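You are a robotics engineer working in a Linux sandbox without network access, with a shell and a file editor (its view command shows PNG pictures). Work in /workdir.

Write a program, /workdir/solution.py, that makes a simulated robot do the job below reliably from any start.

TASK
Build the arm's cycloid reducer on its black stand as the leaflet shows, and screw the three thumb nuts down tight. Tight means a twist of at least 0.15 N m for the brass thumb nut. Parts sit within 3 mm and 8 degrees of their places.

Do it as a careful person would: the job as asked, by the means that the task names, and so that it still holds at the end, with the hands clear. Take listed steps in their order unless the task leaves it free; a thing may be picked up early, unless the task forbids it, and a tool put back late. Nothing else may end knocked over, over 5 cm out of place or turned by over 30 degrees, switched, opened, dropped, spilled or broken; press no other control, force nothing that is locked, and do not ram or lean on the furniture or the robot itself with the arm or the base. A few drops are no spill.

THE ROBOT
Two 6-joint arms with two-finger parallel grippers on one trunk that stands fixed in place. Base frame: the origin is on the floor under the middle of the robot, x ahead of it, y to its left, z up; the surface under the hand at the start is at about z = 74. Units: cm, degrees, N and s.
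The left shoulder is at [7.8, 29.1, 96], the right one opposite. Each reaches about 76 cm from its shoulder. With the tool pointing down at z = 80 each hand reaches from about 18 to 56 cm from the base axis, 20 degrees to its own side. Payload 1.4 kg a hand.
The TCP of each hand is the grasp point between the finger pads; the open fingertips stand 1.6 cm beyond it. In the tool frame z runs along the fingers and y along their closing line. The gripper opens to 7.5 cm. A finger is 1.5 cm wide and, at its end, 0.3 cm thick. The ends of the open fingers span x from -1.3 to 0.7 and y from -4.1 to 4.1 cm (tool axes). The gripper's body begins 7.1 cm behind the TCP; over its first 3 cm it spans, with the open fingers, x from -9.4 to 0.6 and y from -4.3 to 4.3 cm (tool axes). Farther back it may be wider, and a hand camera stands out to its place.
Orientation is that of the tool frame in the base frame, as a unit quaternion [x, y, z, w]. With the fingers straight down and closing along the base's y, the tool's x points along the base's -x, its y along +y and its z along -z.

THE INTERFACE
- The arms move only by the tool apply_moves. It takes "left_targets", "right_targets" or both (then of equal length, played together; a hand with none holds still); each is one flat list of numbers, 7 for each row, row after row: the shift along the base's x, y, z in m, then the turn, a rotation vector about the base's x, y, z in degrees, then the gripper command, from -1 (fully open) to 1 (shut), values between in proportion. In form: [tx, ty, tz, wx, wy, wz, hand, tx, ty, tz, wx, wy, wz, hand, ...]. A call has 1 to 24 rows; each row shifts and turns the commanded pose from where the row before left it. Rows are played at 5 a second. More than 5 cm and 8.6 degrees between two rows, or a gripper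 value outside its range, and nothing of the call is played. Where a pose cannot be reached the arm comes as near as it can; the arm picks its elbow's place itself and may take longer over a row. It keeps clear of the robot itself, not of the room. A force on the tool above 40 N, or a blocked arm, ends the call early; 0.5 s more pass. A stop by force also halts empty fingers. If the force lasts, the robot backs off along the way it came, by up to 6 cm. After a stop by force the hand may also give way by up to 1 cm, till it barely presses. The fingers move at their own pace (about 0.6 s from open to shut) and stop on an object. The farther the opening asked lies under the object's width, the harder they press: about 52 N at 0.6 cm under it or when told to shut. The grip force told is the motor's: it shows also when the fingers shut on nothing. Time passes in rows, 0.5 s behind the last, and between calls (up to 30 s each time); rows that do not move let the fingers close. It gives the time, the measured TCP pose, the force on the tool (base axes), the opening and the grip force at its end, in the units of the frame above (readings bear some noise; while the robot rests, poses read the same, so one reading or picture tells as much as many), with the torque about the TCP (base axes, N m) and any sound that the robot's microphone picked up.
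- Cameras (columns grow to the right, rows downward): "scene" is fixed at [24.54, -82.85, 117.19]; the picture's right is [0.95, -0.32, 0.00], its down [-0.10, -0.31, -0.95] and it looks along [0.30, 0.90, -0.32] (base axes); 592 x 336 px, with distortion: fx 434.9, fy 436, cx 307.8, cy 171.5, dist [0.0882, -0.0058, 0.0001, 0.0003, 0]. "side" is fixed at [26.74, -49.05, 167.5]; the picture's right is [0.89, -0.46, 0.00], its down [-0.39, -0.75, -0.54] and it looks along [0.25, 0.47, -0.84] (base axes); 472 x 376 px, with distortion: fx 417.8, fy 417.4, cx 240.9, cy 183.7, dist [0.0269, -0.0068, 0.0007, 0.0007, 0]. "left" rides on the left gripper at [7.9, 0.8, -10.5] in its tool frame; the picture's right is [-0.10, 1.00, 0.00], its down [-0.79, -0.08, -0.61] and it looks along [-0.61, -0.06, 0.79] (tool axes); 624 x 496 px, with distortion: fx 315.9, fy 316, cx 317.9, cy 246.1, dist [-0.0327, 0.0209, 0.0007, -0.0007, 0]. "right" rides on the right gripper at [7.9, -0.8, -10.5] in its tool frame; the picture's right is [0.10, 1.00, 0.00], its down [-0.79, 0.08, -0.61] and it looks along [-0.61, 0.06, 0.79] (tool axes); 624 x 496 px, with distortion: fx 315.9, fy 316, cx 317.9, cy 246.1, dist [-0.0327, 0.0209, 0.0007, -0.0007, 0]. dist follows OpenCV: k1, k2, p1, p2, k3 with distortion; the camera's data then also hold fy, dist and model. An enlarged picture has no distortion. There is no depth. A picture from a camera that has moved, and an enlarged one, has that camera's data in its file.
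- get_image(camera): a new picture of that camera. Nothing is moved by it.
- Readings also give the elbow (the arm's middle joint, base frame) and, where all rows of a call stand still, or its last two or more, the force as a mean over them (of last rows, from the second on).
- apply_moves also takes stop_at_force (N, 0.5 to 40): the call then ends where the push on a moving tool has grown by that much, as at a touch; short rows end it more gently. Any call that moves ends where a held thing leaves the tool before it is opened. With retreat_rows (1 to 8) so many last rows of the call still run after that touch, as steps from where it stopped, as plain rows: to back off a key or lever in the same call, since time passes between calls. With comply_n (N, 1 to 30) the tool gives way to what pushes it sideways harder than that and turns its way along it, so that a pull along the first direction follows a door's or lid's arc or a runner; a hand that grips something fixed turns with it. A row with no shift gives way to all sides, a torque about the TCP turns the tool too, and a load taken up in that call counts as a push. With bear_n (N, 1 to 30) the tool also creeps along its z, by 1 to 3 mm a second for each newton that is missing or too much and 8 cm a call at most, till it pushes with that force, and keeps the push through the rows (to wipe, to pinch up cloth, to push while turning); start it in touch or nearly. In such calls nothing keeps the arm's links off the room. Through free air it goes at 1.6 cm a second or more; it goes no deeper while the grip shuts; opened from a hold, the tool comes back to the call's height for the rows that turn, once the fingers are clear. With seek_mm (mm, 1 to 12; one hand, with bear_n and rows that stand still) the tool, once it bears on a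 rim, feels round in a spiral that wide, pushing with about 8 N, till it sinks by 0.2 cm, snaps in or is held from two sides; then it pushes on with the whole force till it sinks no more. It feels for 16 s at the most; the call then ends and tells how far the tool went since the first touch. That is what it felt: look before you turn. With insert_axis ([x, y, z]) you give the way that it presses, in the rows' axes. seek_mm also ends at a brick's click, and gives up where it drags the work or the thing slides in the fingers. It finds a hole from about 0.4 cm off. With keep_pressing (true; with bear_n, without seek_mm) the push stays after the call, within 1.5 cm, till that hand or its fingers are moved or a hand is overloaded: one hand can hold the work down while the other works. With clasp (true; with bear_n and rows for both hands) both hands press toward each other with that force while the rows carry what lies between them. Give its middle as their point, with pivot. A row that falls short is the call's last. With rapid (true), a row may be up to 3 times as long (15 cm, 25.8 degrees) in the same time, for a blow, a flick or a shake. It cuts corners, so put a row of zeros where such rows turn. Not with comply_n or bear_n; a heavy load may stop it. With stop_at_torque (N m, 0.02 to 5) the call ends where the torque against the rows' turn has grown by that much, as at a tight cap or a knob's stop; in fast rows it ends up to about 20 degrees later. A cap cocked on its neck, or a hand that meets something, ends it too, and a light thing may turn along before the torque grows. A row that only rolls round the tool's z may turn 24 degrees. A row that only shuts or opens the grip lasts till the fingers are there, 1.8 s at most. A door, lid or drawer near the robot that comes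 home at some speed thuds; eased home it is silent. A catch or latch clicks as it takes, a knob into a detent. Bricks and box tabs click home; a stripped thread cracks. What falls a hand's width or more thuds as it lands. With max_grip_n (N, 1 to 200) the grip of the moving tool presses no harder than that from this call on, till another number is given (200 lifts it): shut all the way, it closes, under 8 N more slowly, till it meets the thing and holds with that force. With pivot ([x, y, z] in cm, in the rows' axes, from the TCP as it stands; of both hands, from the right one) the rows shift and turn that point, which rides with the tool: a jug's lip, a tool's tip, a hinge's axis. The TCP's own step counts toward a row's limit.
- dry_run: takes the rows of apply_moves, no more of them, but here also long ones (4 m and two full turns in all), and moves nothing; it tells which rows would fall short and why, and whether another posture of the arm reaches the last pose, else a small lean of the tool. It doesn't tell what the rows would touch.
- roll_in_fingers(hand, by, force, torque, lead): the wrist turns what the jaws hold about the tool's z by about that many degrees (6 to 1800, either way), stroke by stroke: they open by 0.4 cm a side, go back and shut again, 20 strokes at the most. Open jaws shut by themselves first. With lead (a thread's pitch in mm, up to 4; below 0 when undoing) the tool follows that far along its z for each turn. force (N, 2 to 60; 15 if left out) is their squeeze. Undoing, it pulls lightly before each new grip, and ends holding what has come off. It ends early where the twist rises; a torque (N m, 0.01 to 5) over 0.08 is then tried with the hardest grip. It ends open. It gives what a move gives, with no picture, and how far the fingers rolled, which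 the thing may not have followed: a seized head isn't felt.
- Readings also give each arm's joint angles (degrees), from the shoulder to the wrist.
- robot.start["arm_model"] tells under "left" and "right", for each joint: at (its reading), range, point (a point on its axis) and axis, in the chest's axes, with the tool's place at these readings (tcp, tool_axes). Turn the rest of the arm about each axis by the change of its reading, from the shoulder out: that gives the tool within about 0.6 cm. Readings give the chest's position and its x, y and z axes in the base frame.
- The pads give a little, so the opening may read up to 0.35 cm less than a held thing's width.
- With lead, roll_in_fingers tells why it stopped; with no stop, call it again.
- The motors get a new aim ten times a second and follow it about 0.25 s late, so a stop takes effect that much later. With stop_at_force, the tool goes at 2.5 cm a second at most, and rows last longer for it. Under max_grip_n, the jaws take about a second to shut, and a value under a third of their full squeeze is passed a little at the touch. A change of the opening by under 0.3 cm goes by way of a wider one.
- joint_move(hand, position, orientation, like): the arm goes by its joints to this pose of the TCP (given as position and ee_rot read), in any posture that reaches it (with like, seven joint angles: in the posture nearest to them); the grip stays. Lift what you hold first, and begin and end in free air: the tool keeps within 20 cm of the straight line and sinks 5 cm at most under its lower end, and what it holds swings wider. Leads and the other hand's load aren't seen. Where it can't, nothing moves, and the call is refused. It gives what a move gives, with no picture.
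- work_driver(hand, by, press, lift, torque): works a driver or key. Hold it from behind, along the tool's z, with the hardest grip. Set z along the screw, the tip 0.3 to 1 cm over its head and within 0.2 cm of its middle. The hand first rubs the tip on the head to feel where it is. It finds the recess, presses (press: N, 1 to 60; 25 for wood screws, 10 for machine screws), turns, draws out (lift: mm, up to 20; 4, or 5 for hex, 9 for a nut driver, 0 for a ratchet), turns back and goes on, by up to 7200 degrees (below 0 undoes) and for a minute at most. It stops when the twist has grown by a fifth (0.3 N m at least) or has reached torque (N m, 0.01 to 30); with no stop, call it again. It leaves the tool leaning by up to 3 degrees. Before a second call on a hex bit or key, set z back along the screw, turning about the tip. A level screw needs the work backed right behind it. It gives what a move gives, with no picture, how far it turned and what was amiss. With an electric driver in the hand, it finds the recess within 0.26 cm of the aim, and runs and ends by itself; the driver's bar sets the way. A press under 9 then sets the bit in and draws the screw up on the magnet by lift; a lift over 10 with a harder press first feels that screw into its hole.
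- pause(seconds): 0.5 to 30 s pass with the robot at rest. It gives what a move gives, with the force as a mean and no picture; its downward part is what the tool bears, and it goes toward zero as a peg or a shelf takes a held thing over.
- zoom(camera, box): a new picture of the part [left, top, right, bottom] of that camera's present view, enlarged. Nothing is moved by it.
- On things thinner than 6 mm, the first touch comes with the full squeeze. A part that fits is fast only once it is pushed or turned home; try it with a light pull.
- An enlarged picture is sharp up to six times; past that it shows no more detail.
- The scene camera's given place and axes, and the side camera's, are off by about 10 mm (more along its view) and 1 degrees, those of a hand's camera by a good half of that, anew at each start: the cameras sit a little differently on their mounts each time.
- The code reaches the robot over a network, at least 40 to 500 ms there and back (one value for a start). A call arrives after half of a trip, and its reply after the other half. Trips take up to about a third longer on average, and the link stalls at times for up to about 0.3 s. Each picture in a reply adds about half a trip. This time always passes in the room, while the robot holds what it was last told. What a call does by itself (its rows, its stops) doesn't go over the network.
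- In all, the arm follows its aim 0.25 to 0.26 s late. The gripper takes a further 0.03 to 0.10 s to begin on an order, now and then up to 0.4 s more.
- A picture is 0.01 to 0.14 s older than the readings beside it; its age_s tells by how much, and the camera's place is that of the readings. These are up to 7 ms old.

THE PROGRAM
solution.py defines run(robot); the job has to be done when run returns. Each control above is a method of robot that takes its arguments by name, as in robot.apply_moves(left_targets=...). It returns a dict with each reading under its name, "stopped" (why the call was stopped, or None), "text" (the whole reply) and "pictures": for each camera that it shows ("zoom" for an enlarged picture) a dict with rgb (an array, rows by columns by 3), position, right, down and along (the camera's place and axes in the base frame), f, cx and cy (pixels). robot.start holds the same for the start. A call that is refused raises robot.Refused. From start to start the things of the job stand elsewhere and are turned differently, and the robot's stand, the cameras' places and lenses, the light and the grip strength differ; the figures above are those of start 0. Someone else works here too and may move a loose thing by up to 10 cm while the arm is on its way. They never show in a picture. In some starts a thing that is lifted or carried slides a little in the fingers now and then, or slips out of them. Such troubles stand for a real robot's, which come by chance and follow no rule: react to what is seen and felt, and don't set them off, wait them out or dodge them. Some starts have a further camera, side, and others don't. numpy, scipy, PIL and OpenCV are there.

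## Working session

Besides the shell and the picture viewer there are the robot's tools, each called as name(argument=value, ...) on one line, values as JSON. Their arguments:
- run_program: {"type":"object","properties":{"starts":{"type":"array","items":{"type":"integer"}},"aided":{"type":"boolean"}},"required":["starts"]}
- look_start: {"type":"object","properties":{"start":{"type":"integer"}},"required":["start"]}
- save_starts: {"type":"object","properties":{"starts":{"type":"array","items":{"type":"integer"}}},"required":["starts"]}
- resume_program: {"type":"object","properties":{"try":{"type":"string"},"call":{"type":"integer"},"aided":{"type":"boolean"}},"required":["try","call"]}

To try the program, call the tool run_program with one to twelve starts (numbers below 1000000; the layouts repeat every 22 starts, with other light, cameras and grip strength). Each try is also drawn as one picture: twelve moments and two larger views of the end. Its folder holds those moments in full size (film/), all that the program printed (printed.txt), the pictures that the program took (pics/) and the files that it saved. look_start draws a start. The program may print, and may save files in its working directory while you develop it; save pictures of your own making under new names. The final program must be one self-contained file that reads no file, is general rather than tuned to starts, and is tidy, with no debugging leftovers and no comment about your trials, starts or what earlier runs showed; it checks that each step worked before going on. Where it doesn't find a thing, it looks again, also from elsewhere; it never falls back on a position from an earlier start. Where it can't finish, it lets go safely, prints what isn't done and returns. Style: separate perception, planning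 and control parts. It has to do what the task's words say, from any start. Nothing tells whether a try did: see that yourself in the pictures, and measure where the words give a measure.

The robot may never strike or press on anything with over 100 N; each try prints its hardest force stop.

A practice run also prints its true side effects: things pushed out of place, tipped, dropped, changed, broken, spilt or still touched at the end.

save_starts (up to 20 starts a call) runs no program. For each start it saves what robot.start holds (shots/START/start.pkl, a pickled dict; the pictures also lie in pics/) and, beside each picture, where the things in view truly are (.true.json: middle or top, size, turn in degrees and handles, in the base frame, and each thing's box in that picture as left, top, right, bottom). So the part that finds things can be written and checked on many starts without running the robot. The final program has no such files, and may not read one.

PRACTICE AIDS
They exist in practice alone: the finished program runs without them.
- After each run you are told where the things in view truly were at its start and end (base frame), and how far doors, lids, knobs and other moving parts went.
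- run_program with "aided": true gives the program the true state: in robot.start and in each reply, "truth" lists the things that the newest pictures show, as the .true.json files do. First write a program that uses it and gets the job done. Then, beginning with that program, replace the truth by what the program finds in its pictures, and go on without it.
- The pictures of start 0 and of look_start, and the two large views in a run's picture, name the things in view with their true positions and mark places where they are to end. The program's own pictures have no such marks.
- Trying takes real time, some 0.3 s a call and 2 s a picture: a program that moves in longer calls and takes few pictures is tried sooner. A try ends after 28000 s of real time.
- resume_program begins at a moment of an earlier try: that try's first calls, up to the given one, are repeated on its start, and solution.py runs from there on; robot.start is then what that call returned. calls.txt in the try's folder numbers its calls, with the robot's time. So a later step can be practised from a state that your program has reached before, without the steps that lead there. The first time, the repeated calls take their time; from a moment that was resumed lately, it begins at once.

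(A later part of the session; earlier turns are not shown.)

```bash
cd /workdir && cat src/00_head.py src/10_geom.py src/20_body.py src/25_things.py
```

```text
"""Assembles the cycloid reducer on its stand and tightens the three thumb nuts.

The file has five parts: geometry, models of the things, perception, planning and control;
the job itself comes last. Lengths are in cm, angles in radians, poses are 4 x 4 matrices.
"""
import itertools

import cv2
import numpy as np
from scipy.optimize import least_squares
from scipy.spatial import ConvexHull
from scipy.spatial.transform import Rotation

cv2.setNumThreads(1)

# ======================================================================================
# Geometry
# ======================================================================================

DEG = np.pi / 180
EX, EY, EZ = np.eye(3)
HANDS = ("left", "right")


def turn(vector):
    """Rotation matrix of a rotation vector."""
    return cv2.Rodrigues(np.asarray(vector, float))[0]


def turn_vector(matrix):
    return Rotation.from_matrix(matrix[:3, :3]).as_rotvec()


def pose(rotation=None, place=(0, 0, 0)):
    result = np.eye(4)
    if rotation is not None:
        result[:3, :3] = rotation
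    result[:3, 3] = place
    return result


def upright(place, yaw=0.0):
    return pose(turn(EZ * yaw), place)


def inverse(frame):
    return pose(frame[:3, :3].T, -frame[:3, :3].T @ frame[:3, 3])


def carry(frame, points):
    """Points given in a frame, expressed in that frame's parent."""
    return np.asarray(points, float) @ frame[:3, :3].T + frame[:3, 3]


def shifted(frame, shift):
    return pose(frame[:3, :3], frame[:3, 3] + shift)


def nudged(frame, step):
    """The frame after a shift (step[:3]) and a turn (step[3:]) in its own axes."""
    return frame @ pose(turn(step[3:]), step[:3])


def difference(frame, other):
    """The step that nudges the frame onto the other."""
    relative = inverse(frame) @ other
    return np.r_[relative[:3, 3], turn_vector(relative)]


def between(first, last, share):
    return nudged(first, difference(first, last) * share)


def length(vectors):
    return np.linalg.norm(vectors, axis=-1)


def unit(vectors):
    return vectors / np.maximum(length(vectors), 1e-9)[..., None]


def heading(vector):
    return np.arctan2(vector[1], vector[0])


def toward(angle):
    return np.stack([np.cos(angle), np.sin(angle), np.zeros_like(angle)], -1)


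def wrap(angle, period=2 * np.pi):
    return (angle + period / 2) % period - period / 2


def lean(frame):
    """Angle between the frame's z axis and its parent's."""
    return np.arccos(np.clip(frame[2, 2], -1, 1))


def hand_axes(yaw, tilt, roll=0.0):
    """Tool orientation with the fingers tilted from straight down toward the heading yaw."""
    return turn(EZ * yaw) @ turn(-EY * tilt) @ np.diag([-1.0, 1.0, -1.0]) @ turn(EZ * roll)


class Kinematics:
    """One arm. Its joints are: base turn, shoulder, elbow, wrist pitch, wrist yaw and roll."""

    AXES = np.array([EZ, EY, EY, EY, EZ, EX])
    LINKS = np.array([[2, 0, 0], [0, 0, 26.4], [24.5, 0, 6], [7.4, 0, 0], [0, 0, 0], [16.63, 0, -4.4]])
    TOOL = np.array([[0.0, 0, 1], [0, 1, 0], [-1, 0, 0]])

    def __init__(self, hand):
        self.side = 1 if hand == "left" else -1
        self.base = np.array([6.0, 30.0 * self.side, 96.0])
        self.limits = DEG * np.array([[-145, 145], [-88, 118], [-76, 85], [-88, 88], [-88, 88], [-118, 118]])
        along = unit(np.array([-0.609, -0.06 * self.side, 0.791]))
        right = unit(np.cross(along, EZ))
        self.mount = pose(np.c_[right, np.cross(along, right), along], [7.94, 0.78 * self.side, -10.46])

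    def from_reading(self, angles):
        turn_, shoulder, _, elbow, pitch, yaw, roll = angles
        return DEG * np.array([-self.side * turn_, shoulder, elbow - 90, pitch,
                               self.side * (yaw - 90), -self.side * roll])

    def chain(self, joints):
        """Each joint's place and axis, and the tool's pose."""
        rotation, place = np.eye(3), self.base
        places, axes = np.empty((6, 3)), np.empty((6, 3))
        for index in range(6):
            places[index], axes[index] = place, rotation @ self.AXES[index]
            rotation = rotation @ turn(self.AXES[index] * joints[index])
            place = place + rotation @ self.LINKS[index]
        return places, axes, pose(rotation @ self.TOOL, place)

    def forward(self, joints):
        return self.chain(joints)[2]

    def jacobian(self, joints, point):
        """How a point that rides with the tool, and the tool's orientation, move with each joint."""
        places, axes, _ = self.chain(joints)
        return np.r_[np.cross(axes, point - places).T, axes.T]

    def load(self, joints):
        """Roughly the torque in N m that the arm's weight puts on each joint."""
        places, axes, tool = self.chain(joints)
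        centres = np.array([places[1:3].mean(0), places[2:4].mean(0), places[4], carry(tool, [-4.4, 0, -10])])
        weights = np.array([0.137, 0.098, 0.078, 0.078])[:, None] * (np.arange(6) < np.c_[[2, 3, 4, 6]])
        levers = centres[:, None] - places
        return (weights * (levers[..., 0] * axes[:, 1] - levers[..., 1] * axes[:, 0])).sum(0)

    def solve(self, tool):
        """Joint angles for tool poses (one or an array of them); NaN where out of reach."""
        axes = tool[..., :3, :3] @ self.TOOL.T
        wrist = tool[..., :3, 3] - axes @ self.LINKS[5] - self.base
        base = np.arctan2(wrist[..., 1], wrist[..., 0])
        cos, sin = np.cos(base)[..., None], np.sin(base)[..., None]
        ahead = cos * axes[..., 0, :] + sin * axes[..., 1, :]
        across = cos * axes[..., 1, :] - sin * axes[..., 0, :]
        pitch = np.arctan2(-axes[..., 2, 0], ahead[..., 0])
        yaw = np.arcsin(np.clip(across[..., 0], -1, 1))
        roll = np.arctan2(-across[..., 2], across[..., 1])
        out = length(wrist[..., :2]) - self.LINKS[0, 0] - self.LINKS[3, 0] * np.cos(pitch)
        up = wrist[..., 2] + self.LINKS[3, 0] * np.sin(pitch)
        upper, lower, span = length(self.LINKS[1]), length(self.LINKS[2]), np.hypot(out, up)
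        with np.errstate(invalid="ignore"):
            bend = np.arccos((span ** 2 - upper ** 2 - lower ** 2) / (2 * upper * lower))
        shoulder = np.arctan2(out, up) - np.arctan2(lower * np.sin(bend), upper + lower * np.cos(bend))
        elbow = bend - np.arctan2(self.LINKS[2, 0], self.LINKS[2, 2])
        return np.stack([base, shoulder, elbow, pitch - shoulder - elbow, yaw, roll], -1)

    def room(self, joints):
        """The smallest angle that any joint has left to its limit; negative if there is none."""
        left = np.minimum(joints - self.limits[:, 0], self.limits[:, 1] - joints)
        return np.nan_to_num(left, nan=-1.0).min(-1)


# ======================================================================================
# Models of the things
# ======================================================================================

class Shape:
    """What a thing looks like (edges) and what room it takes (upright tubes, convex blocks)."""

    def __init__(self, step=0.1):
        self.step = step
        self.points, self.tangents, self.bright = np.zeros((3, 0, 3))
        self.walls = np.zeros((0, 4))
        self.tubes = np.zeros((0, 6))
        self.blocks = []

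    def curve(self, points, tangents, bright=0.0):
        """Edge samples; bright points to the brighter side where that is known."""
        self.points = np.vstack([self.points, points])
        self.tangents = np.vstack([self.tangents, np.broadcast_to(tangents, points.shape)])
        self.bright = np.vstack([self.bright, np.broadcast_to(bright, points.shape)])
        return self

    def ring(self, radius, height, at=(0, 0), outside=0, count=None):
        """A level circular edge; outside is 1 if it is brighter outside, -1 if inside."""
        count = count or max(12, int(2 * np.pi * radius / self.step))
        outward = toward((np.arange(count) + 0.5) * 2 * np.pi / count)
        return self.curve([at[0], at[1], height] + radius * outward, np.cross(EZ, outward), outside * outward)

    def line(self, start, end, bright=0.0, count=None):
        start, end = np.asarray(start, float), np.asarray(end, float)
        count = count or max(2, int(length(end - start) / self.step))
        shares = (np.arange(count)[:, None] + 0.5) / count
        return self.curve(start + shares * (end - start), unit(end - start), bright)

    def tube(self, inner, outer, low, high, at=(0, 0)):
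        self.tubes = np.vstack([self.tubes, [at[0], at[1], inner, outer, low, high]])
        return self

    def wall(self, radius, low, high, at=(0, 0), count=None):
        """The two straight outlines of an upright cylinder."""
        count = count or max(2, int((high - low) / self.step))
        heights = low + (np.arange(count) + 0.5) / count * (high - low)
        self.walls = np.vstack([self.walls] + [[at[0], at[1], z, side * radius] for z in heights for side in (1, -1)])
        return self

    def block(self, corners):
        self.blocks.append(np.unique(ConvexHull(corners).equations.round(6), axis=0))
        return self

    def add(self, other, frame=np.eye(4), edges=True):
        """Takes in another shape that stands upright at the given pose."""
        def moved(rows):
            return np.c_[rows[:, :2] @ frame[:2, :2].T + frame[:2, 3], rows[:, 2:]]

        if edges:
            self.curve(carry(frame, other.points), other.tangents @ frame[:3, :3].T, other.bright @ frame[:3, :3].T)
            self.walls = np.vstack([self.walls, moved(other.walls) + [0, 0, frame[2, 3], 0]])
        self.tubes = np.vstack([self.tubes, moved(other.tubes) + [0, 0, 0, 0, frame[2, 3], frame[2, 3]]])
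        self.blocks += [planes @ inverse(frame) for planes in other.blocks]
        return self

    def edges(self, eye):
        """Points, tangents and bright sides of all edges for an eye given in the thing's frame."""
        if not len(self.walls):
            return self.points, self.tangents, self.bright
        centres, radii = self.walls[:, :3], self.walls[:, 3]
        sight = eye[:2] - centres[:, :2]
        spread = np.sign(radii) * np.arccos(np.minimum(np.abs(radii) / length(sight), 1))
        outline = centres + np.abs(radii)[:, None] * toward(heading(sight.T) + spread)
        return (np.vstack([self.points, outline]), np.vstack([self.tangents, np.tile(EZ, (len(radii), 1))]),
                np.vstack([self.bright, np.zeros_like(outline)]))

    def hides(self, points, eye, margin):
        """Which of the points this thing, grown by the margin, hides from the eye."""
        rays = eye - points
        rays[np.abs(rays) < 1e-9] = 1e-9
        hidden = np.zeros(len(points), bool)
        if len(self.tubes):
            x, y, inner, outer, low, high = self.tubes.T[:, :, None]
            ends = np.stack([low - margin - points[:, 2], high + margin - points[:, 2]]) / rays[:, 2]
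            enter, leave = np.maximum(ends.min(0), 0), np.minimum(ends.max(0), 1)
            dx, dy = points[:, 0] - x, points[:, 1] - y
            nearest = np.clip(-(dx * rays[:, 0] + dy * rays[:, 1]) / (rays[:, :2] ** 2).sum(1), enter, leave)
            radii = [np.hypot(dx + at * rays[:, 0], dy + at * rays[:, 1]) for at in (nearest, enter, leave)]
            hidden = ((enter < leave) & (radii[0] < outer + margin)
                      & (np.maximum(radii[1], radii[2]) > inner - margin)).any(0)
        for planes in self.blocks:
            rate = rays @ planes[:, :3].T + 1e-12
            crossing = -(points @ planes[:, :3].T + planes[:, 3] - margin) / rate
            enter = np.where(rate < 0, crossing, 0).max(1).clip(0)
            hidden |= enter < np.where(rate > 0, crossing, 1).min(1)
        return hidden


def box_corners(low, high):
    return np.array(list(itertools.product(*zip(low, high))), float)


TABLE = 74.0
PLATE_HEIGHT = 6.2
TRAY_HEIGHT = 1.0
BEAM = np.array([[-8, -43.2, 80.3], [16.5, 43.2, 86.1]])  # the bar that carries the arms
ECCENTRICITY = 0.2
PINS = 3.4 * toward(np.arange(8) * np.pi / 4)
STUDS = 6.2 * toward(np.arange(3) * 2 * np.pi / 3)
PIN_TOP, SHAFT_TOP, SPIGOT_TOP, STUD_TOP = 1.2, 0.98, 2.3, 4.0


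def stand_shape():
    """Origin: the middle of the plate's top. The x axis points at the stud that faces an edge."""
    shape = Shape(0.15)
    for at in PINS:
        shape.ring(0.3, 1.066, at, -1, 14).ring(0.183, 1.21, at, 0, 10).ring(0.3, 0, at, 1, 10)
        shape.wall(0.3, 0.1, 0.9, at, 3).tube(0, 0.3, 0, 1.066, at).tube(0, 0.183, 0, 1.21, at)
    for at in STUDS:
        shape.wall(0.3, 2.7, 3.7, at, 6).ring(0.2, 4.01, at, 0, 10).ring(0.3, 2.72, at, 0, 12)
        shape.tube(0, 0.3, 0, 3.89, at)
    shape.ring(0.255, 2.2, outside=-1, count=14).ring(0.155, SPIGOT_TOP, count=10)
    shape.tube(0, 0.255, 0, 2.2).tube(0, 0.155, 0, SPIGOT_TOP)
    for outward in toward(np.arange(4) * np.pi / 2):
        along = np.cross(EZ, outward)
        corner, middle = 6.6 * (outward + along), 7.786 * outward - 0.135 * EZ
        shape.ring(0.449, 0.016, corner, -1, 20).ring(0.197, 0.016, corner, 1, 12)
        shape.line(middle - 7 * along, middle + 7 * along, outward, 25)
    return shape.block(box_corners([-7.7, -7.7, -0.8], [7.7, 7.7, -0.1]))


def shaft_shape():
    """The motor's shaft; its flat faces -x."""
    arc = toward(np.linspace(-2.2, 2.2, 24))
    shape = Shape(0.03).curve(0.39 * arc + SHAFT_TOP * EZ, np.cross(EZ, arc), -arc)
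    shape.line([-0.27, -0.28, SHAFT_TOP], [-0.27, 0.28, SHAFT_TOP], EX, 24)
    return shape.tube(0, 0.255, 0, 2.25)


def sleeve(radius, bore, height, chamfer, countersink):
    shape = Shape(max(0.08, radius / 12))
    shape.tube(bore, radius, chamfer, height - max(chamfer, countersink))
    shape.tube(bore + countersink, radius - chamfer, 0, height).wall(radius, 0.15, height - 0.15, count=10)
    shape.ring(radius, height - chamfer).ring(radius - chamfer, height).ring(radius, chamfer)
    return shape.ring(bore + countersink, height).ring(bore, height - countersink)


def bearing_shape(radius, bore, height, seal):
    shape = sleeve(radius, bore, height, 0.082, 0.094)
    return shape.ring(seal[0], height + 0.006, outside=-1).ring(seal[1], height + 0.006, outside=1)


def cam_shapes():
    core = Shape(0.08).ring(0.85, 1).ring(0.85, 0).wall(0.85, 0.1, 0.9).tube(0, 0.85, 0, 0.9).tube(0.7, 0.85, 0, 1)
    hole, flat = (-ECCENTRICITY, 0), -ECCENTRICITY - 0.283
    marks = Shape(0.07).ring(0.48, 1, hole).ring(0.417, 0.937, hole)
    return core, marks.line([flat, -0.27, 0.96], [flat, 0.27, 0.96], count=14)


def disc_shape():
    angles = (np.arange(140) + 0.5) * 2 * np.pi / 140
    outward = unit(3.4 * toward(angles) + 8 * ECCENTRICITY * toward(8 * angles))
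    outline = 3.4 * toward(angles) + ECCENTRICITY * toward(8 * angles) - 0.63 * outward
    shape = Shape(0.14).curve(outline + EZ, np.cross(EZ, outward)).curve(outline, np.cross(EZ, outward))
    shape.ring(1.323, 0.95).ring(1.374, 1).tube(1.323, 2.56, 0, 0.93)
    for lobe in toward(np.arange(7) * 2 * np.pi / 7):
        shape.ring(0.437, 0.95, 2.004 * lobe).ring(0.489, 1, 2.004 * lobe).tube(0, 0.85, 0, 0.93, 2.11 * lobe)
    return shape


def flange_shapes():
    core = Shape(0.14).ring(2.4, 0.735).ring(2.4, 1.135).ring(1.252, 4.177).ring(1.129, 4.3)
    core.ring(0.394, 4.3, outside=1, count=40).wall(1.252, 2.6, 4.0)
    core.tube(0, 2.4, 0.735, 1.135).tube(0, 1.252, 1.1, 4.177).tube(0, 1.129, 1.1, 4.3)
    marks = Shape()
    for at in 2.0 * toward(np.arange(7) * 2 * np.pi / 7):
        marks.wall(0.2, 0.08, 0.65, at, 6).ring(0.2, 0.06, at).tube(0, 0.2, 0.06, 0.735, at)
    return core, marks


def cover_shapes():
    core = Shape(0.17).ring(2.6, 0.8).ring(2.6, 2.05).ring(1.37, 2.05).wall(2.6, 0.9, 2.0).tube(1.37, 2.6, 0.8, 2.05)
    marks, corners = Shape(0.2), []
    for stud, following in zip(STUDS, np.roll(STUDS, -1, 0)):
        arc, outward = toward(heading(stud) + np.linspace(-1, 1, 9) * np.pi / 3), 1.09 * unit(stud + following)
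        for level in (0 * EZ, 0.8 * EZ):
            marks.line(stud + outward + level, following + outward + level)
            marks.curve(stud + 1.09 * arc + level, np.cross(EZ, arc))
            corners.extend(stud + 1.09 * arc[::2] + level)
        marks.ring(0.47, 0.8, stud)
        for share in (0.2, 0.55, 0.8, 1):
            marks.tube(0, 4.15 - 3.1 * share, 0, 0.8, share * stud)
    return core, marks.block(corners)


def nut_shape():
    shape = Shape(0.1).ring(1.16, 1.395).ring(1.2, 0.365).wall(1.2, 0.47, 1.23).ring(0.75, 0)
    shape.ring(0.42, 1.395, count=30).ring(0.334, 1.31, count=30)
    return shape.tube(0.334, 1.2, 0.365, 1.31).tube(0.42, 1.16, 0.365, 1.395).tube(0.334, 0.75, 0, 0.365)


class Kind:
    """A sort of part. Its frame lies in the middle of its underside.

    shapes: the round core, and the marks that tell how it is turned. fold: the order of its symmetry,
    0 if it is round. grip: the width between the fingers and the height of their tips. face: the
    colour of its top, and the radii between which that colour lies.
    """

    def __init__(self, name, count, radius, height, shapes, fold, grip, face):
        self.name, self.count, self.radius, self.height, self.fold = name, count, radius, height, fold
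        self.width, self.grip_height = grip
        self.colour, *self.face = face
        core, marks = shapes if isinstance(shapes, tuple) else (shapes, None)
        self.core = core
        self.shape = Shape().add(core).add(marks or Shape())
        self.marks = marks and marks.add(core, edges=False)
        self.size = np.hypot(2 * radius, height)


CAM = Kind("eccentric cam", 1, 0.85, 1.0, cam_shapes(), 1, (1.7, 0.2), ("warm", 0.5, 0.85))
SMALL_BEARING = Kind("small red bearing", 1, 1.3, 1.0, bearing_shape(1.3, 0.867, 1.004, (1.027, 1.167)),
                     0, (2.6, 0.2), ("warm", 1.027, 1.167))
DISC = Kind("lobed disc", 1, 2.97, 1.0, disc_shape(), 7, (5.75, 0.2), ("warm", 1.33, 2.6))
ROLLER = Kind("bronze roller", 8, 0.6, 1.8, sleeve(0.6, 0.318, 1.805, 0.112, 0.07),
              0, (1.2, 0.65), ("warm", 0.33, 0.6))
FLANGE = Kind("output flange", 1, 2.4, 4.3, flange_shapes(), 7, (2.5, 2.2), ("white", 0.394, 1.2))
LARGE_BEARING = Kind("large black bearing", 1, 2.1, 1.1, bearing_shape(2.1, 1.271, 1.107, (1.576, 1.847)),
                     0, (4.2, 0.25), ("dark", 1.576, 1.847))
SPACER = Kind("white spacer", 3, 0.8, 1.9, sleeve(0.8, 0.327, 1.905, 0.054, 0.087),
              0, (1.6, 0.5), ("white", 0.33, 0.8))
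COVER = Kind("cover", 1, 7.3, 2.1, cover_shapes(), 3, (5.2, 1.0), ("blue", 1.37, 2.6))
NUT = Kind("brass thumb nut", 3, 1.2, 1.4, nut_shape(), 0, (2.4, 0.35), ("warm", 0.36, 1.16))
KINDS = (CAM, SMALL_BEARING, DISC, ROLLER, FLANGE, LARGE_BEARING, SPACER, COVER, NUT)
GEAR = (CAM, SMALL_BEARING, DISC)

FINGERTIP = np.array([[0.65, 0, 1.6], [-0.63, 0, 1.6]])
FINGER_SECTIONS = np.array([[1.6, -0.63, 0.3], [-1.15, -3.0, 0.78], [-5.0, -7.2, 2.36]])  # z, back x, thickness
LENS = 315.9, np.array([317.9, 246.1]), np.array([624, 496])


def finger_shape(gap):
    """Both fingers in the tool's frame."""
    shape = Shape()
    corners = np.array([[0.65, 0.011, 1.6], [-0.627, 0, 1.59], [-2.632, 0.029, -0.8], [-4.234, 0.176, -2.4],
                        [0.596, 0.18, 1.502], [0.547, 0.27, 1.6], [0.538, 0.759, -1.147], [0.524, 2.356, -5.0]])
    sections = [box_corners([back, 0, z], [0.68, thickness, z]) for z, back, thickness in FINGER_SECTIONS]
    for side in (1, -1):
        def placed(points):
            return (points + EY * gap / 2) * [1, side, 1]

        front, back, waist, root, tip, *outer = placed(corners)
        shape.line(front, back, -side * EY, 12).line(back, waist, -side * EY, 20).line(waist, root, -side * EY, 12)
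        shape.line(tip - 0.06 * EY, tip + 0.06 * EY, EZ, 6)
        shape.line(*outer[:2], side * EY, 24).line(*outer[1:], side * EY, 30)
        shape.block(placed(np.vstack(sections[:2]))).block(placed(np.vstack(sections[1:])))
    return shape.block(box_corners([-9.4, -5.5, -12], [0.6, 5.5, -5]))


def hand_points(gap, mount):
    """Points on the hand's skin in the tool's frame, and the berth that each of them needs."""
    points = []
    for z in (1.6, 1.2, 0.7, 0.1, -0.5, -1.15, -2.0, -3.0, -4.0, -5.0):
        back, thickness = (np.interp(-z, -FINGER_SECTIONS[:, 0], FINGER_SECTIONS[:, k]) for k in (1, 2))
        across = np.linspace(back, 0.68, 3 if z > 1 else 5)
        section = [(x, thickness) for x in across] + [(back, 0), (0.68, 0)]
        points += [(x, side * (gap / 2 + y), z, 0.15 + 0.05 * (1.6 - z)) for x, y in section for side in (1, -1)]
    body = itertools.product((-9.4, -4.4, 0.6), np.linspace(-5, 5, 5), (-5.5, -10))
    wrist = [[-4.4, 0, z] + 3.5 * outward for z in (-14, -19) for outward in toward(np.arange(6) * np.pi / 3)]
    camera = carry(mount, list(itertools.product((-1.2, 1.2), (-1.2, 0, 1.2), (-2.7, -1.5, -0.3))))
    stalk = np.linspace(camera.mean(0), [0, 0, -12], 6)
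    points += [(*point, 0.6) for point in (*body, *wrist, *camera, *stalk)]
    return np.array(points)[:, :3], np.array(points)[:, 3]
```

```bash
cd /workdir && cat src/30_vision.py src/34_calibration.py
```

```text
# ======================================================================================
# Perception
# ======================================================================================

BLOOM = 0.0055  # a part looks nearer than it is by this share of its distance


class View:
    """An undistorted picture with its camera's lens and pose."""

    def __init__(self, picture, camera):
        self.rgb = np.ascontiguousarray(picture["rgb"], np.uint8)
        self.focus = float(picture["f"])
        self.centre = np.array([picture["cx"], picture["cy"]], float)
        self.size = np.array(self.rgb.shape[1::-1])
        self.camera = camera
        self.smooth = cv2.GaussianBlur(self.rgb.astype(np.float32), (0, 0), 0.6)
        self._grain = {}

    @property
    def eye(self):
        return self.camera[:3, 3]

    def pixels(self, local):
        """Pixels of points given in the camera's frame."""
        return local[..., :2] / np.maximum(local[..., 2:], 1e-3) * self.focus + self.centre

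    def project(self, points):
        return self.pixels(carry(inverse(self.camera), points))

    def shows(self, pixels, border=3):
        return ((pixels >= border) & (pixels < self.size - 1 - border)).all(-1)

    def sees(self, points, others):
        """Which points are in the picture and not behind one of the other things (shape, pose)."""
        seen = self.shows(self.project(points))
        for shape, frame in others:
            seen[seen] = ~shape.hides(carry(inverse(frame), points[seen]), carry(inverse(frame), self.eye), 0.1)
        return seen

    def rays(self, pixels):
        flat = (np.asarray(pixels, float) - self.centre) / self.focus
        return np.concatenate([flat, np.ones_like(flat[..., :1])], -1) @ self.camera[:3, :3].T

    def on_level(self, pixels, height):
        rays = self.rays(pixels)
        return self.eye + rays * (height - self.eye[2]) / np.minimum(rays[..., 2:], -1e-3)

    def colours(self, pixels):
        grid = np.asarray(pixels, np.float32)
        rows = grid.reshape(len(grid), -1, 2)
        found = cv2.remap(self.smooth, rows, None, cv2.INTER_LINEAR, borderMode=cv2.BORDER_REPLICATE)
        return found.reshape(grid.shape[:-1] + (3,))

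    def grain(self, shrink):
        """The edge directions in a shrunk copy of the picture."""
        if shrink not in self._grain:
            width, height = self.size // shrink
            whole = self.smooth[:height * shrink, :width * shrink]
            self._grain[shrink] = edge_directions(cv2.resize(whole, (width, height), interpolation=cv2.INTER_AREA))
        return self._grain[shrink]


def edge_directions(colours):
    """Edge directions as double-angle vectors of length up to one."""
    gx, gy = cv2.Scharr(colours, -1, 1, 0) / 32, cv2.Scharr(colours, -1, 0, 1) / 32
    xx, yy, xy = (cv2.transform(a * b, np.ones((1, 3))) for a, b in ((gx, gx), (gy, gy), (gx, gy)))
    total = xx + yy + 7.0 ** 2
    return cv2.GaussianBlur(np.dstack([(xx - yy) / total, 2 * xy / total]), (0, 0), 0.6)


class Outline:
    """The edges of a shape at a pose that a view should show, given what stands in the way."""

    def __init__(self, view, shape, frame, others=(), border=3):
        points, tangents, bright = shape.edges(carry(inverse(frame), view.eye))
        self.relative = inverse(view.camera) @ frame
        pixels = view.pixels(carry(self.relative, points))
        index = np.nonzero(view.shows(pixels, border))[0]
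        index = index[~shape.hides(points[index], carry(inverse(frame), view.eye), -0.012)]
        for other, where in others:
            back = inverse(where)
            index = index[~other.hides(carry(back @ frame, points[index]), carry(back, view.eye), 0.04)]
        self.index, self.points, self.pixels = index, points[index], pixels[index]
        along = unit(view.pixels(carry(self.relative, self.points + 0.01 * tangents[index])) - self.pixels)
        self.normals = along[:, ::-1] * [1, -1]
        brighter = view.pixels(carry(self.relative, self.points + 0.01 * bright[index])) - self.pixels
        self.signs = np.sign((brighter * self.normals).sum(1).round(6))

    def crossings(self, view, reach, keep=5):
        """Offsets along each normal at which the picture has an edge, and a weight for each."""
        offsets = np.arange(-reach - 1.5, reach + 1.75, 0.5)
        grid = self.pixels[:, None] + offsets[:, None] * self.normals[:, None]
        along = (self.normals[:, ::-1] * [1, -1])[:, None]
        profile = sum(view.colours(grid + side * along) for side in (-1, 0, 1)) / 3
        slope = profile[:, 2:] - profile[:, :-2]
        slope = (slope[:, :-2] + 2 * slope[:, 1:-1] + slope[:, 2:]) / 4
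        strength = length(slope) * (slope.sum(2) * self.signs[:, None] >= 0)
        before, here, after = strength[:, :-2], strength[:, 1:-1], strength[:, 2:]
        peaks = np.where((here > before) & (here >= after) & (here > 2.5), here, 0)
        places = offsets[3:-3] + 0.25 * (after - before) / np.maximum(2 * here - before - after, 1e-6)
        best = np.argsort(-peaks, 1)[:, :keep]
        peaks, places = np.take_along_axis(peaks, best, 1), np.take_along_axis(places, best, 1)
        return np.where(peaks > 0, places, 0), peaks ** 2 / (peaks ** 2 + 9.0 ** 2)


class Fit:
    """A thing's pose as found in a picture. support is the share of its edges that were seen."""

    def __init__(self, frame, support=0.0, count=0, spread=None):
        self.frame, self.support, self.count = frame, support, count
        self.spread = np.eye(6) if spread is None else spread


def leeway(shift, tilt, yaw):
    """Covariance of a pose in its own axes, from standard deviations."""
    deviations = np.r_[np.broadcast_to(shift, 3), np.broadcast_to(tilt, 2), yaw]
    return np.diag(np.maximum(deviations, 1e-5) ** 2)


def search(view, shape, frames, radius, others=(), shrink=2, keep=1):
    """Slides the outline of each pose over the picture; gives the best (score, pose) pairs."""
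    reach = int(radius / shrink) + 1
    grain = cv2.copyMakeBorder(view.grain(shrink), *[reach + 1] * 4, cv2.BORDER_CONSTANT, value=0)
    found = []
    for frame in frames:
        outline = Outline(view, shape, frame, others)
        if len(outline.points) < 12:
            continue
        cells = np.round((outline.pixels + 0.5) / shrink - 0.5).astype(int)
        low, high = cells.min(0), cells.max(0) + 1
        template = np.zeros((high[1] - low[1], high[0] - low[0], 2), np.float32)
        x, y = outline.normals.T
        np.add.at(template, (cells[:, 1] - low[1], cells[:, 0] - low[0]), np.c_[x * x - y * y, 2 * x * y])
        window = grain[low[1] + 1:high[1] + 2 * reach + 1, low[0] + 1:high[0] + 2 * reach + 1]
        _, score, _, at = cv2.minMaxLoc(cv2.matchTemplate(window, template, cv2.TM_CCORR))
        depth = carry(outline.relative, outline.points.mean(0))[2]
        shift = view.camera[:3, :2] @ (np.array(at) - reach) * shrink * depth / view.focus
        found.append((score / len(cells), shifted(frame, shift)))
    return sorted(found, key=lambda pair: -pair[0])[:keep]


def refine(view, shape, frame, spread, others=(), expected=None, reaches=(6, 3)):
    """Fits a pose to the picture's edges. spread is its covariance about the expected pose."""
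    expected = frame if expected is None else expected
    prior = np.linalg.inv(spread)
    for reach in reaches:
        outline = Outline(view, shape, frame, others)
        if len(outline.points) < 12:
            return Fit(frame)
        offsets, strengths = outline.crossings(view, reach)
        rows = np.arange(len(offsets))
        for width in np.geomspace(reach / 2, max(reach / 6, 0.55), 5):
            relative = inverse(view.camera) @ frame
            local = carry(relative, outline.points)
            misses = offsets - ((view.pixels(local) - outline.pixels) * outline.normals).sum(1)[:, None]
            weights = strengths * np.exp(-0.5 * (misses / width) ** 2)
            chosen = weights.argmax(1)
            weight, miss = weights[rows, chosen], misses[rows, chosen]
            pull = np.c_[outline.normals, -(outline.normals * local[:, :2]).sum(1) / local[:, 2]]
            pull = (pull * view.focus / local[:, 2:]) @ relative[:3, :3]
            jacobian = np.c_[pull, np.cross(outline.points, pull)]
            information = jacobian.T @ (weight[:, None] * jacobian) + prior
            step = np.linalg.solve(information, jacobian.T @ (weight * miss) - prior @ difference(expected, frame))
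            frame = nudged(frame, step)
    support = (strengths * np.exp(-0.5 * (misses / 0.7) ** 2)).max(1).mean()
    return Fit(frame, support, len(rows), np.linalg.inv(information))


def at_depths(view, frame, offsets):
    """Copies of a pose moved along the line of sight."""
    sight = unit(frame[:3, 3] - view.eye)
    return [shifted(frame, sight * offset) for offset in offsets]


def locate(view, shape, frames, radius, spread, others=(), shrink=2, keep=2):
    """The best fit near any of the given poses; radius is how far off they may be, in pixels."""
    fits = [refine(view, shape, frame, spread, others, reaches=(3 * shrink, 3))
            for _, frame in search(view, shape, frames, radius, others, shrink, keep)]
    return max(fits, key=lambda fit: fit.support, default=Fit(frames[0]))


def best_turns(view, marks, frame, period, others=(), keep=2):
    """Copies of a pose turned about its axis so that the marks fall on edges, the best first."""
    step, scores = 2 * DEG, []
    frames = [frame @ upright((0, 0, 0), yaw) for yaw in np.arange(-period / 2, period / 2, step)]
    width = max(1.0, 0.5 * step * length(marks.points[:, :2]).max() * view.focus / length(frame[:3, 3] - view.eye))
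    for turned in frames:
        outline = Outline(view, marks, turned, others)
        offsets, strengths = outline.crossings(view, np.ceil(2 * width)) if len(outline.points) else np.zeros((2, 1, 1))
        scores.append((strengths * np.exp(-0.5 * (offsets / width) ** 2)).max(1).sum() / (len(offsets) + 3))
    scores = np.array(scores)
    peaks = (scores >= np.roll(scores, 1)) & (scores >= np.roll(scores, -1))
    return [frames[index] for index in np.argsort(-scores * peaks)[:keep]]


class ArmModel:
    """Where an arm's fingers and camera truly are at given motor angles.

    errors: an offset for each joint, its give under load, and a last small step of the tool.
    """

    SPREAD = np.r_[[3 * DEG] * 6, DEG * np.array([0, 0.1, 0.15, 0.8, 0.8, 0.8]), [0.15] * 3, [0.6 * DEG] * 3]

    def __init__(self, hand):
        self.kinematics = Kinematics(hand)
        self.mount = self.kinematics.mount
        self.errors = np.zeros(len(self.SPREAD))

    def tool(self, joints):
        bent = joints + self.errors[:6] + self.errors[6:12] * self.kinematics.load(joints)
        return nudged(self.kinematics.forward(bent), self.errors[12:])

    def camera(self, joints):
        return self.tool(joints) @ self.mount

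    def jacobian(self, joints, point):
        return self.kinematics.jacobian(joints + self.errors[:6], point)

    def rough_joints(self, tools):
        """Motor angles for one pose or an array of them, leaving out the give under load."""
        return self.kinematics.solve(tools @ inverse(nudged(np.eye(4), self.errors[12:]))) - self.errors[:6]

    def joints(self, tool):
        rough = self.rough_joints(tool)
        return rough - self.errors[6:12] * self.kinematics.load(np.nan_to_num(rough))

    def room(self, tools):
        return self.kinematics.room(self.rough_joints(tools))

    def fit_mount(self, picture, gap):
        """Finds from the fingers in its picture how the camera sits on the hand."""
        view = View(picture, self.kinematics.mount)
        guesses = at_depths(view, np.eye(4), np.arange(-2.5, 2.6, 0.25))
        fit = locate(view, finger_shape(gap), guesses, 70, leeway(0.6, 0.01, 0.01), keep=3)
        if fit.support > 0.6:
            self.mount = inverse(fit.frame) @ view.camera
        note("mount", fit.support, difference(self.kinematics.mount, self.mount))  #dev
        return fit.support > 0.6


def calibrate(sightings, stand):
    """Fits the arms' errors to sightings (model, motor angles, stand seen from the camera).

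    Gives the stand's pose that goes with them.
    """
    models = list(dict.fromkeys(model for model, _, _ in sightings))

    def apply(values):
        for model, errors in zip(models, np.split(values[4:], len(models))):
            model.errors = errors * ArmModel.SPREAD
        place = np.r_[stand[:2, 3] + 5 * values[:2], TABLE + PLATE_HEIGHT + 0.02 * values[2]]
        return upright(place, heading(stand[:, 0]) + 0.3 * values[3])

    def misfit(values):
        frame = apply(values)
        misses = np.array([difference(frame, model.camera(joints) @ seen) for model, joints, seen in sightings])
        misses /= [0.1, 0.1, 0.06, 0.003, 0.003, 0.003]
        return np.r_[(misses / (1 + (misses / 4) ** 2) ** 0.25).ravel(), values]

    result = least_squares(misfit, np.zeros(4 + len(models) * len(ArmModel.SPREAD)), max_nfev=25, ftol=1e-3)
    note("calibration", len(sightings), result.fun[:6 * len(sightings)].reshape(-1, 6).std(0), [apply(result.x)[:3, 3]] + [m.errors / np.r_[[DEG] * 12, 1, 1, 1, [DEG] * 3] for m in models])  #dev
    return apply(result.x)
```

```bash
cd /workdir && cat src/36_detect.py
```

```text
class Part:
    """One part, with its pose in the base frame as it was last seen."""

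    def __init__(self, kind, frame, support=0.0):
        self.kind, self.frame, self.support = kind, frame, support

    @property
    def centre(self):
        return carry(self.frame, EZ * self.kind.height / 2)

    @property
    def lying(self):
        return abs(self.frame[2, 2]) < 0.5

    @property
    def foot(self):
        """The point under its centre at the height of its lowest point."""
        cosine = min(abs(self.frame[2, 2]), 1)
        aslant = self.kind.radius * np.sqrt(1 - cosine ** 2) if cosine < 0.995 else 0
        return self.centre - EZ * (cosine * self.kind.height / 2 + aslant)

    @property
    def yaw(self):
        return heading(self.frame[:, 2 if self.lying else 0])

    def settle(self, eye, level):
        """Moves it along the line of sight till it rests on that level."""
        sight = self.centre - eye
        self.frame = shifted(self.frame, sight * (level - self.foot[2]) / sight[2])


class Chart:
    """A level grid of square cells; its pictures have x along the columns and y along the rows."""

    def __init__(self, low, high, cell):
        self.low, self.cell = np.array(low[:2], float), cell
        self.places = np.stack(np.meshgrid(*(np.arange(a, b, cell) for a, b in zip(self.low, high))), -1)

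    def cells(self, points):
        cells = np.round((np.asarray(points)[..., :2] - self.low) / self.cell).astype(int)
        return tuple(cells[..., axis].clip(0, self.places.shape[1 - axis] - 1) for axis in (1, 0))

    def points(self, height):
        return np.dstack([self.places, np.full(self.places.shape[:2], height)])

    def pixels(self, view, height):
        return view.project(self.points(height)).astype(np.float32)

    def annulus(self, inner, outer):
        reach = int(outer / self.cell) + 1
        radii = np.hypot(*np.mgrid[-reach:reach + 1, -reach:reach + 1]) * self.cell
        return ((radii >= inner) & (radii <= outer)).astype(np.uint8)

    def share(self, mask, inner, outer):
        """For each cell, the share of a ring around it that the mask fills."""
        kernel = self.annulus(inner, outer).astype(np.float32)
        return cv2.filter2D(mask.astype(np.float32), -1, kernel / kernel.sum(), borderType=cv2.BORDER_CONSTANT)


def tones_of(colours):
    """Redness, blueness and lightness on a logarithmic scale."""
    red, green, blue = np.log(cv2.GaussianBlur(colours, (0, 0), 0.7) + 8).transpose(2, 0, 1)
    return np.dstack([red - green, blue - green, green])


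def table_tone(tones):
    """The table is the greenest large surface."""
    red, blue, _ = tones.reshape(-1, 3).T
    greenness = -red - blue - 2 * np.maximum(red - blue, 0)
    low, high = np.percentile(greenness, [75, 92])
    return np.median(tones.reshape(-1, 3)[(greenness >= low) & (greenness <= high)], 0)


def colour_masks(colours, valid, usual=None):
    """Sorts pixels by their tone next to the table's; its usual tone stands in where too little of it shows."""
    tones = tones_of(colours)
    table = table_tone(tones[valid] if valid.any() else tones)
    if usual is not None and table[0] > usual[0] + 0.05:
        table = usual
    red, blue, light = (tones - table).transpose(2, 0, 1)
    neutral = (red > 0.075) & (red - blue < 0.32) & (blue < 0.2)
    masks = {"table": (red < 0.075) & (red > -0.2) & (np.abs(blue) < 0.09) & (light > -0.9),
             "warm": red - blue > 0.32, "blue": blue > 0.12,
             "white": neutral & (light > -0.15), "dark": (red > 0.04) & (red - blue < 0.32) & (light < -0.15)}
    return {name: mask & valid for name, mask in masks.items()}


def peaks(score, floor, apart, most):
    """Rows and columns of the highest peaks of a score."""
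    score, found = score.astype(np.float32), []
    while len(found) < most and score.max() > floor:
        row, column = np.unravel_index(score.argmax(), score.shape)
        found.append((row, column))
        cv2.circle(score, (int(column), int(row)), int(apart), 0, -1)
    return found


def dark_squares(view, others):
    """Scores and places of what may be the stand: dark patches of its size with the table around them."""
    chart, level = Chart((5, -80), (90, 80), 0.5), TABLE + PLATE_HEIGHT
    masks = colour_masks(view.colours(chart.pixels(view, level)), view.sees(chart.points(level), others))
    score = chart.share(masks["dark"], 0, 8.5) * np.sqrt(chart.share(masks["table"], 12, 16).clip(0))
    score -= chart.share(masks["dark"], 11.5, 14) + (length(chart.places) > 72)
    return [(score[cell], np.r_[chart.places[cell], level]) for cell in peaks(score, 0.15, 24, 2)]


def recognise_stand(view, shape, place, others):
    """The stand's pose in a view that has it near the given place, however it is turned."""
    sight = unit(place - view.eye)
    frames = [guess for yaw in np.arange(0, 90, 3) * DEG for nod in np.array([-4, 0, 4]) * DEG
              for guess in at_depths(view, pose(turn(unit(np.cross(sight, EZ)) * nod) @ turn(EZ * yaw), place),
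                                     (-3, -1.5, 0, 1.5, 3))]
    spread = leeway(1.5, 0.1, 0.1)
    square = locate(view, shape, frames, 130, spread, others, shrink=3, keep=5).frame
    fits = [refine(view, shape, square @ upright((0, 0, 0), yaw), spread, others) for yaw in np.arange(4) * np.pi / 2]
    note("stand", [f.support for f in fits])  #dev
    return max(fits, key=lambda fit: fit.support)


def sight_stand(view, shape, stand, others):
    """Fits the stand, with what is on it, near where it is expected."""
    scale = view.focus / length(stand[:3, 3] - view.eye)
    for slack in (0.5, 1.5):
        fit = locate(view, shape, at_depths(view, stand, np.arange(-slack, slack + 0.1, 0.25)), 1.2 * slack * scale,
                     leeway(slack, 0.3 * DEG, 0.3 * DEG), others, shrink=3)
        if fit.support > 0.35:
            break
    return fit


def fit_part(view, kind, frame, slack, others=(), tilt=1 * DEG, depth=None):
    """Fits a part that lies within slack of the pose, however it is turned about its axis."""
    distance = length(frame[:3, 3] - view.eye)
    scale = view.focus / distance
    shrink = int(np.clip(round(scale / 35), 1, 3))
    depth = slack if depth is None else depth
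    steps = int(depth * scale * min(kind.radius, 3) / distance / shrink + 0.5)
    offsets = np.linspace(-depth, depth, 2 * steps + 1) if steps else [0]
    yaws = np.arange(-4, 5) * 2 * np.pi / 9 / kind.fold if kind.fold and not kind.marks else [0]
    frames = [guess for yaw in yaws for guess in at_depths(view, frame @ upright((0, 0, 0), yaw), offsets)]
    spread = leeway(max(depth, 0.2), tilt, 5 * DEG if kind.fold else 0)
    fit = locate(view, kind.core, frames, slack * scale, spread, others, shrink, keep=3)
    if kind.marks and fit.support > 0.25:
        turned = [refine(view, kind.shape, guess, spread, others)
                  for guess in best_turns(view, kind.marks, fit.frame, 2 * np.pi / kind.fold, others)]
        fit.frame = max(turned, key=lambda other: other.support).frame
    return fit


def fit_held(view, part, fingers):
    """Fits a part between the fingers, where it may have slid or tipped."""
    fit = fit_part(view, part.kind, part.frame, 0.6, [fingers], tilt=0.1 * DEG)
    centre, axis = upright(part.centre), fingers[1][:3, 1]
    for angle in np.array([0] if fit.support > 0.5 else [0, -15, 15]) * DEG:
        tipped = centre @ pose(turn(axis * angle)) @ inverse(centre) @ part.frame
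        other = fit_part(view, part.kind, tipped, 0.9, [fingers], tilt=5 * DEG)
        fit = other if other.support > fit.support + 0.04 else fit
    return fit


class Patch:
    """What a view shows of a level surface, rectified."""

    def __init__(self, view, centre, others, tone, reach=20):
        self.view, self.level, self.others = view, centre[2], others
        self.chart = Chart(centre - reach, centre + reach, 0.07)
        pixels = self.chart.pixels(view, self.level)
        self.valid = view.shows(pixels)
        colours = view.colours(pixels)
        self.masks = colour_masks(colours, self.valid, tone)
        self.grain = edge_directions(colours) * self.valid[..., None]

    def circles(self, radius):
        """For each cell, how well edges form a circle around it."""
        reach = int(radius / self.chart.cell) + 2
        y, x = np.mgrid[-reach:reach + 1, -reach:reach + 1].astype(np.float32)
        ring = np.clip(1 - np.abs(np.hypot(x, y) - radius / self.chart.cell), 0, 1)
        ring /= ring.sum() * np.maximum(x * x + y * y, 1)
        return sum(cv2.filter2D(self.grain[..., index], -1, ring * pattern)
                   for index, pattern in enumerate((x * x - y * y, 2 * x * y)))

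    def standing(self, kind):
        """Poses at which a part of this kind may stand."""
        eye = self.view.eye
        growth = (eye[2] - self.level) / (eye[2] - self.level - kind.height)
        inner, outer = np.array(kind.face) * growth
        rims = {CAM: [outer], DISC: [inner]}.get(kind, [inner, outer])
        colour = self.chart.share(self.masks[kind.colour], inner, outer)
        score = np.mean([self.circles(rim) for rim in rims], 0) * np.clip(colour / 0.6, 0, 1)
        return [upright(np.r_[eye[:2] + (self.chart.places[cell] - eye[:2]) / growth, self.level])
                for cell in peaks(score, 0.15, outer / self.chart.cell, kind.count + 3)]

    def blobs(self, colour):
        """Middle and heading of each blob of that colour that is as large as a small part."""
        mask = cv2.morphologyEx(self.masks[colour].astype(np.uint8), cv2.MORPH_CLOSE, self.chart.annulus(0, 0.3))
        for contour in cv2.findContours(mask, cv2.RETR_EXTERNAL, cv2.CHAIN_APPROX_SIMPLE)[0]:
            if 0.6 < cv2.contourArea(contour) * self.chart.cell ** 2 < 8:
                middle = cv2.minAreaRect(contour)[0]
                yield np.r_[self.chart.low + np.array(middle) * self.chart.cell, self.level]

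    def coloured(self, part):
        """The part, if its middle has its kind's colour."""
        around = part.centre + 0.25 * toward(np.arange(8) * np.pi / 4)
        cells = self.chart.cells(self.view.on_level(self.view.project(around), self.level))
        return [part] if self.masks[part.kind.colour][cells].mean() > 0.6 else []

    def parts(self):
        """The parts that stand or lie in view."""
        view, others, found = self.view, self.others, []
        for kind in KINDS:
            for frame in self.standing(kind):
                fit = fit_part(view, kind, frame, 0.25, others, depth=0.3)
                found.append(Part(kind, fit.frame, fit.support))
        found = distinct(part for part in found if part.support > 0.4)
        for kind in (ROLLER, SPACER):
            for middle in self.blobs(kind.colour):
                centre = view.on_level(view.project(middle), self.level + kind.radius)
                if all(length(part.centre - centre) > part.kind.radius + 0.4 or part.support < 0.55 for part in found):
                    fit = fit_lying(view, kind, centre, 0.5, others)
                    found += self.coloured(Part(kind, fit.frame, fit.support))
        return distinct(part for part in found if part.support > 0.45 and top_shown(view, part, others))


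def fit_lying(view, kind, centre, slack, others=(), headings=np.arange(0, 180, 7.5) * DEG):
    """Fits a part that lies on its side."""
    frames = [upright(centre, yaw) @ pose(turn(EY * np.pi / 2), -EX * kind.height / 2) for yaw in headings]
    scale = view.focus / length(centre - view.eye)
    shrink = int(np.clip(round(scale / 35), 1, 3))
    guesses = [guess for frame in frames for guess in at_depths(view, frame, np.linspace(-0.7, 0.7, 3) * slack)]
    return locate(view, kind.core, guesses, slack * scale, leeway(slack, (6 * DEG, DEG), 0), others, shrink, keep=3)


def top_shown(view, part, others):
    rim = part.kind.face[1] * toward(np.arange(8) * np.pi / 4) + EZ * part.kind.height
    return view.sees(carry(part.frame, rim), others).all()


def distinct(parts):
    """Of parts that would take the same room, keeps the best supported."""
    kept = []
    for part in sorted(parts, key=lambda part: -part.support - 0.08 * min(part.kind.radius, 2.6)):
        if all(length((part.centre - other.centre)[:2]) > 0.8 * (part.kind.width + other.kind.width) / 2
               for other in kept):
            kept.append(part)
    return kept


class Scene:
    """All that is known of the table: the stand, the parts on and around it, and the ground between them."""

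    def __init__(self):
        self.stand = None
        self.eccentric = self.disc_yaw = None
        self.fitted, self.loose, self.doubtful = [], [], []
        self.chart = Chart((-20, -100), (110, 100), 0.4)
        self.seen, self.searched, self.bare, self.covered = np.zeros((4,) + self.chart.places.shape[:2], bool)
        self.map_ground()

    def assembly(self):
        """The stand's shape with the parts that are on it; their poses are in the stand's frame."""
        shape = stand_shape()
        for part in self.fitted:
            shape.add(part.kind.shape, part.frame)
        return shape

    def set_gear(self, cam_yaw, disc_yaw=None):
        """Notes how the cam and the disc are turned; left to itself, the disc meshes with the pins."""
        self.eccentric = ECCENTRICITY * toward(cam_yaw)
        self.disc_yaw = np.pi - cam_yaw / DISC.fold if disc_yaw is None else disc_yaw
        for part in self.fitted:
            if part.kind in GEAR:
                part.frame = upright(self.eccentric, self.disc_yaw if part.kind is DISC else cam_yaw)

    def missing(self, kind):
        return kind.count - sum(part.kind is kind for part in self.fitted + self.loose)

    def fixtures(self):
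        return [(self.assembly(), self.stand), (Shape().block(box_corners(*BEAM)), np.eye(4))]

    def around(self, part):
        """The things that may hide a loose part."""
        return self.fixtures() + [(other.kind.shape, other.frame) for other in self.loose
                                  if other is not part and length(other.foot - part.foot) < 12]

    def take_in(self, patch, parts):
        """Notes the parts in a patch of the table, and where something else covers it."""
        explained = np.zeros(patch.valid.shape, np.uint8)
        outlines = [carry(self.stand, box_corners((-9.5, -9.5, -PLATE_HEIGHT), (9.5, 9.5, 1)))]
        for part in self.loose + parts:
            rim = (part.kind.radius + 0.5) * toward(np.arange(12) * np.pi / 6)
            outlines.append(carry(part.frame, np.vstack([rim, rim + EZ * part.kind.height])))
        for points in outlines:
            shadow = patch.view.on_level(patch.view.project(points), TABLE)[:, :2]
            if patch.view.sees(points, ()).any():
                cells = ((shadow - patch.chart.low) / patch.chart.cell).clip(-3000, 3000)
                cv2.fillConvexPoly(explained, cv2.convexHull(cells.astype(np.int32)), 1)
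        cells = patch.chart.cells(self.chart.places)
        shown = length(patch.chart.places[cells] - self.chart.places) < 0.1
        shown &= patch.view.sees(self.chart.points(TABLE), patch.others)
        self.seen |= shown
        self.searched |= self.chart.share(shown & patch.view.sees(self.chart.points(TABLE + 2.5), ()), 0, 1.6) > 0.97
        bare = shown & (patch.chart.share(patch.masks["table"], 0, 0.3)[cells] > 0.8)
        self.bare |= bare
        self.covered |= shown & ~patch.masks["table"][cells] & (explained[cells] == 0)
        self.map_ground()
        empty = self.chart.share(bare, 0, 2) > 0.98
        tray = self.chart.share(self.ground > TABLE, 1.5, 3) > 0.3
        for part in parts:
            part.settle(patch.view.eye, TABLE + TRAY_HEIGHT * tray[self.chart.cells(part.foot)])
        parts = distinct(parts + [part for part in self.loose + self.doubtful if not empty[self.chart.cells(part.foot)]])
        self.doubtful = [part for part in parts if self.beyond[self.chart.cells(part.foot)]]
        self.loose = [part for part in parts if part not in self.doubtful]

    def map_ground(self):
        """Sets the ground's height. An island in the bare table is flat like a tray; what lies beyond may be tall."""
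        def opened(mask, radius):
            return cv2.morphologyEx(mask.astype(np.uint8), cv2.MORPH_OPEN, self.chart.annulus(0, radius))

        distances = length(self.chart.places) - (50 if self.stand is None else length(self.stand[:2, 3]))
        unknown = ~self.seen & (distances > 15)
        _, labels = cv2.connectedComponents(opened((self.seen & ~self.bare & (distances > 0)) | unknown, 5.5))
        self.beyond = (self.chart.share(labels == labels[-1, -1], 0, 2) > 0.01) & ~self.bare
        covered = opened((self.covered & ~self.bare) | unknown, 0.9)
        depth = cv2.distanceTransform(self.beyond.astype(np.uint8), cv2.DIST_L2, 3) * self.chart.cell
        self.ground = TABLE + np.where(self.beyond & ((covered > 0) | (depth > 5)),
                                       np.minimum(6 + 2 * depth, 28), covered * TRAY_HEIGHT)
```

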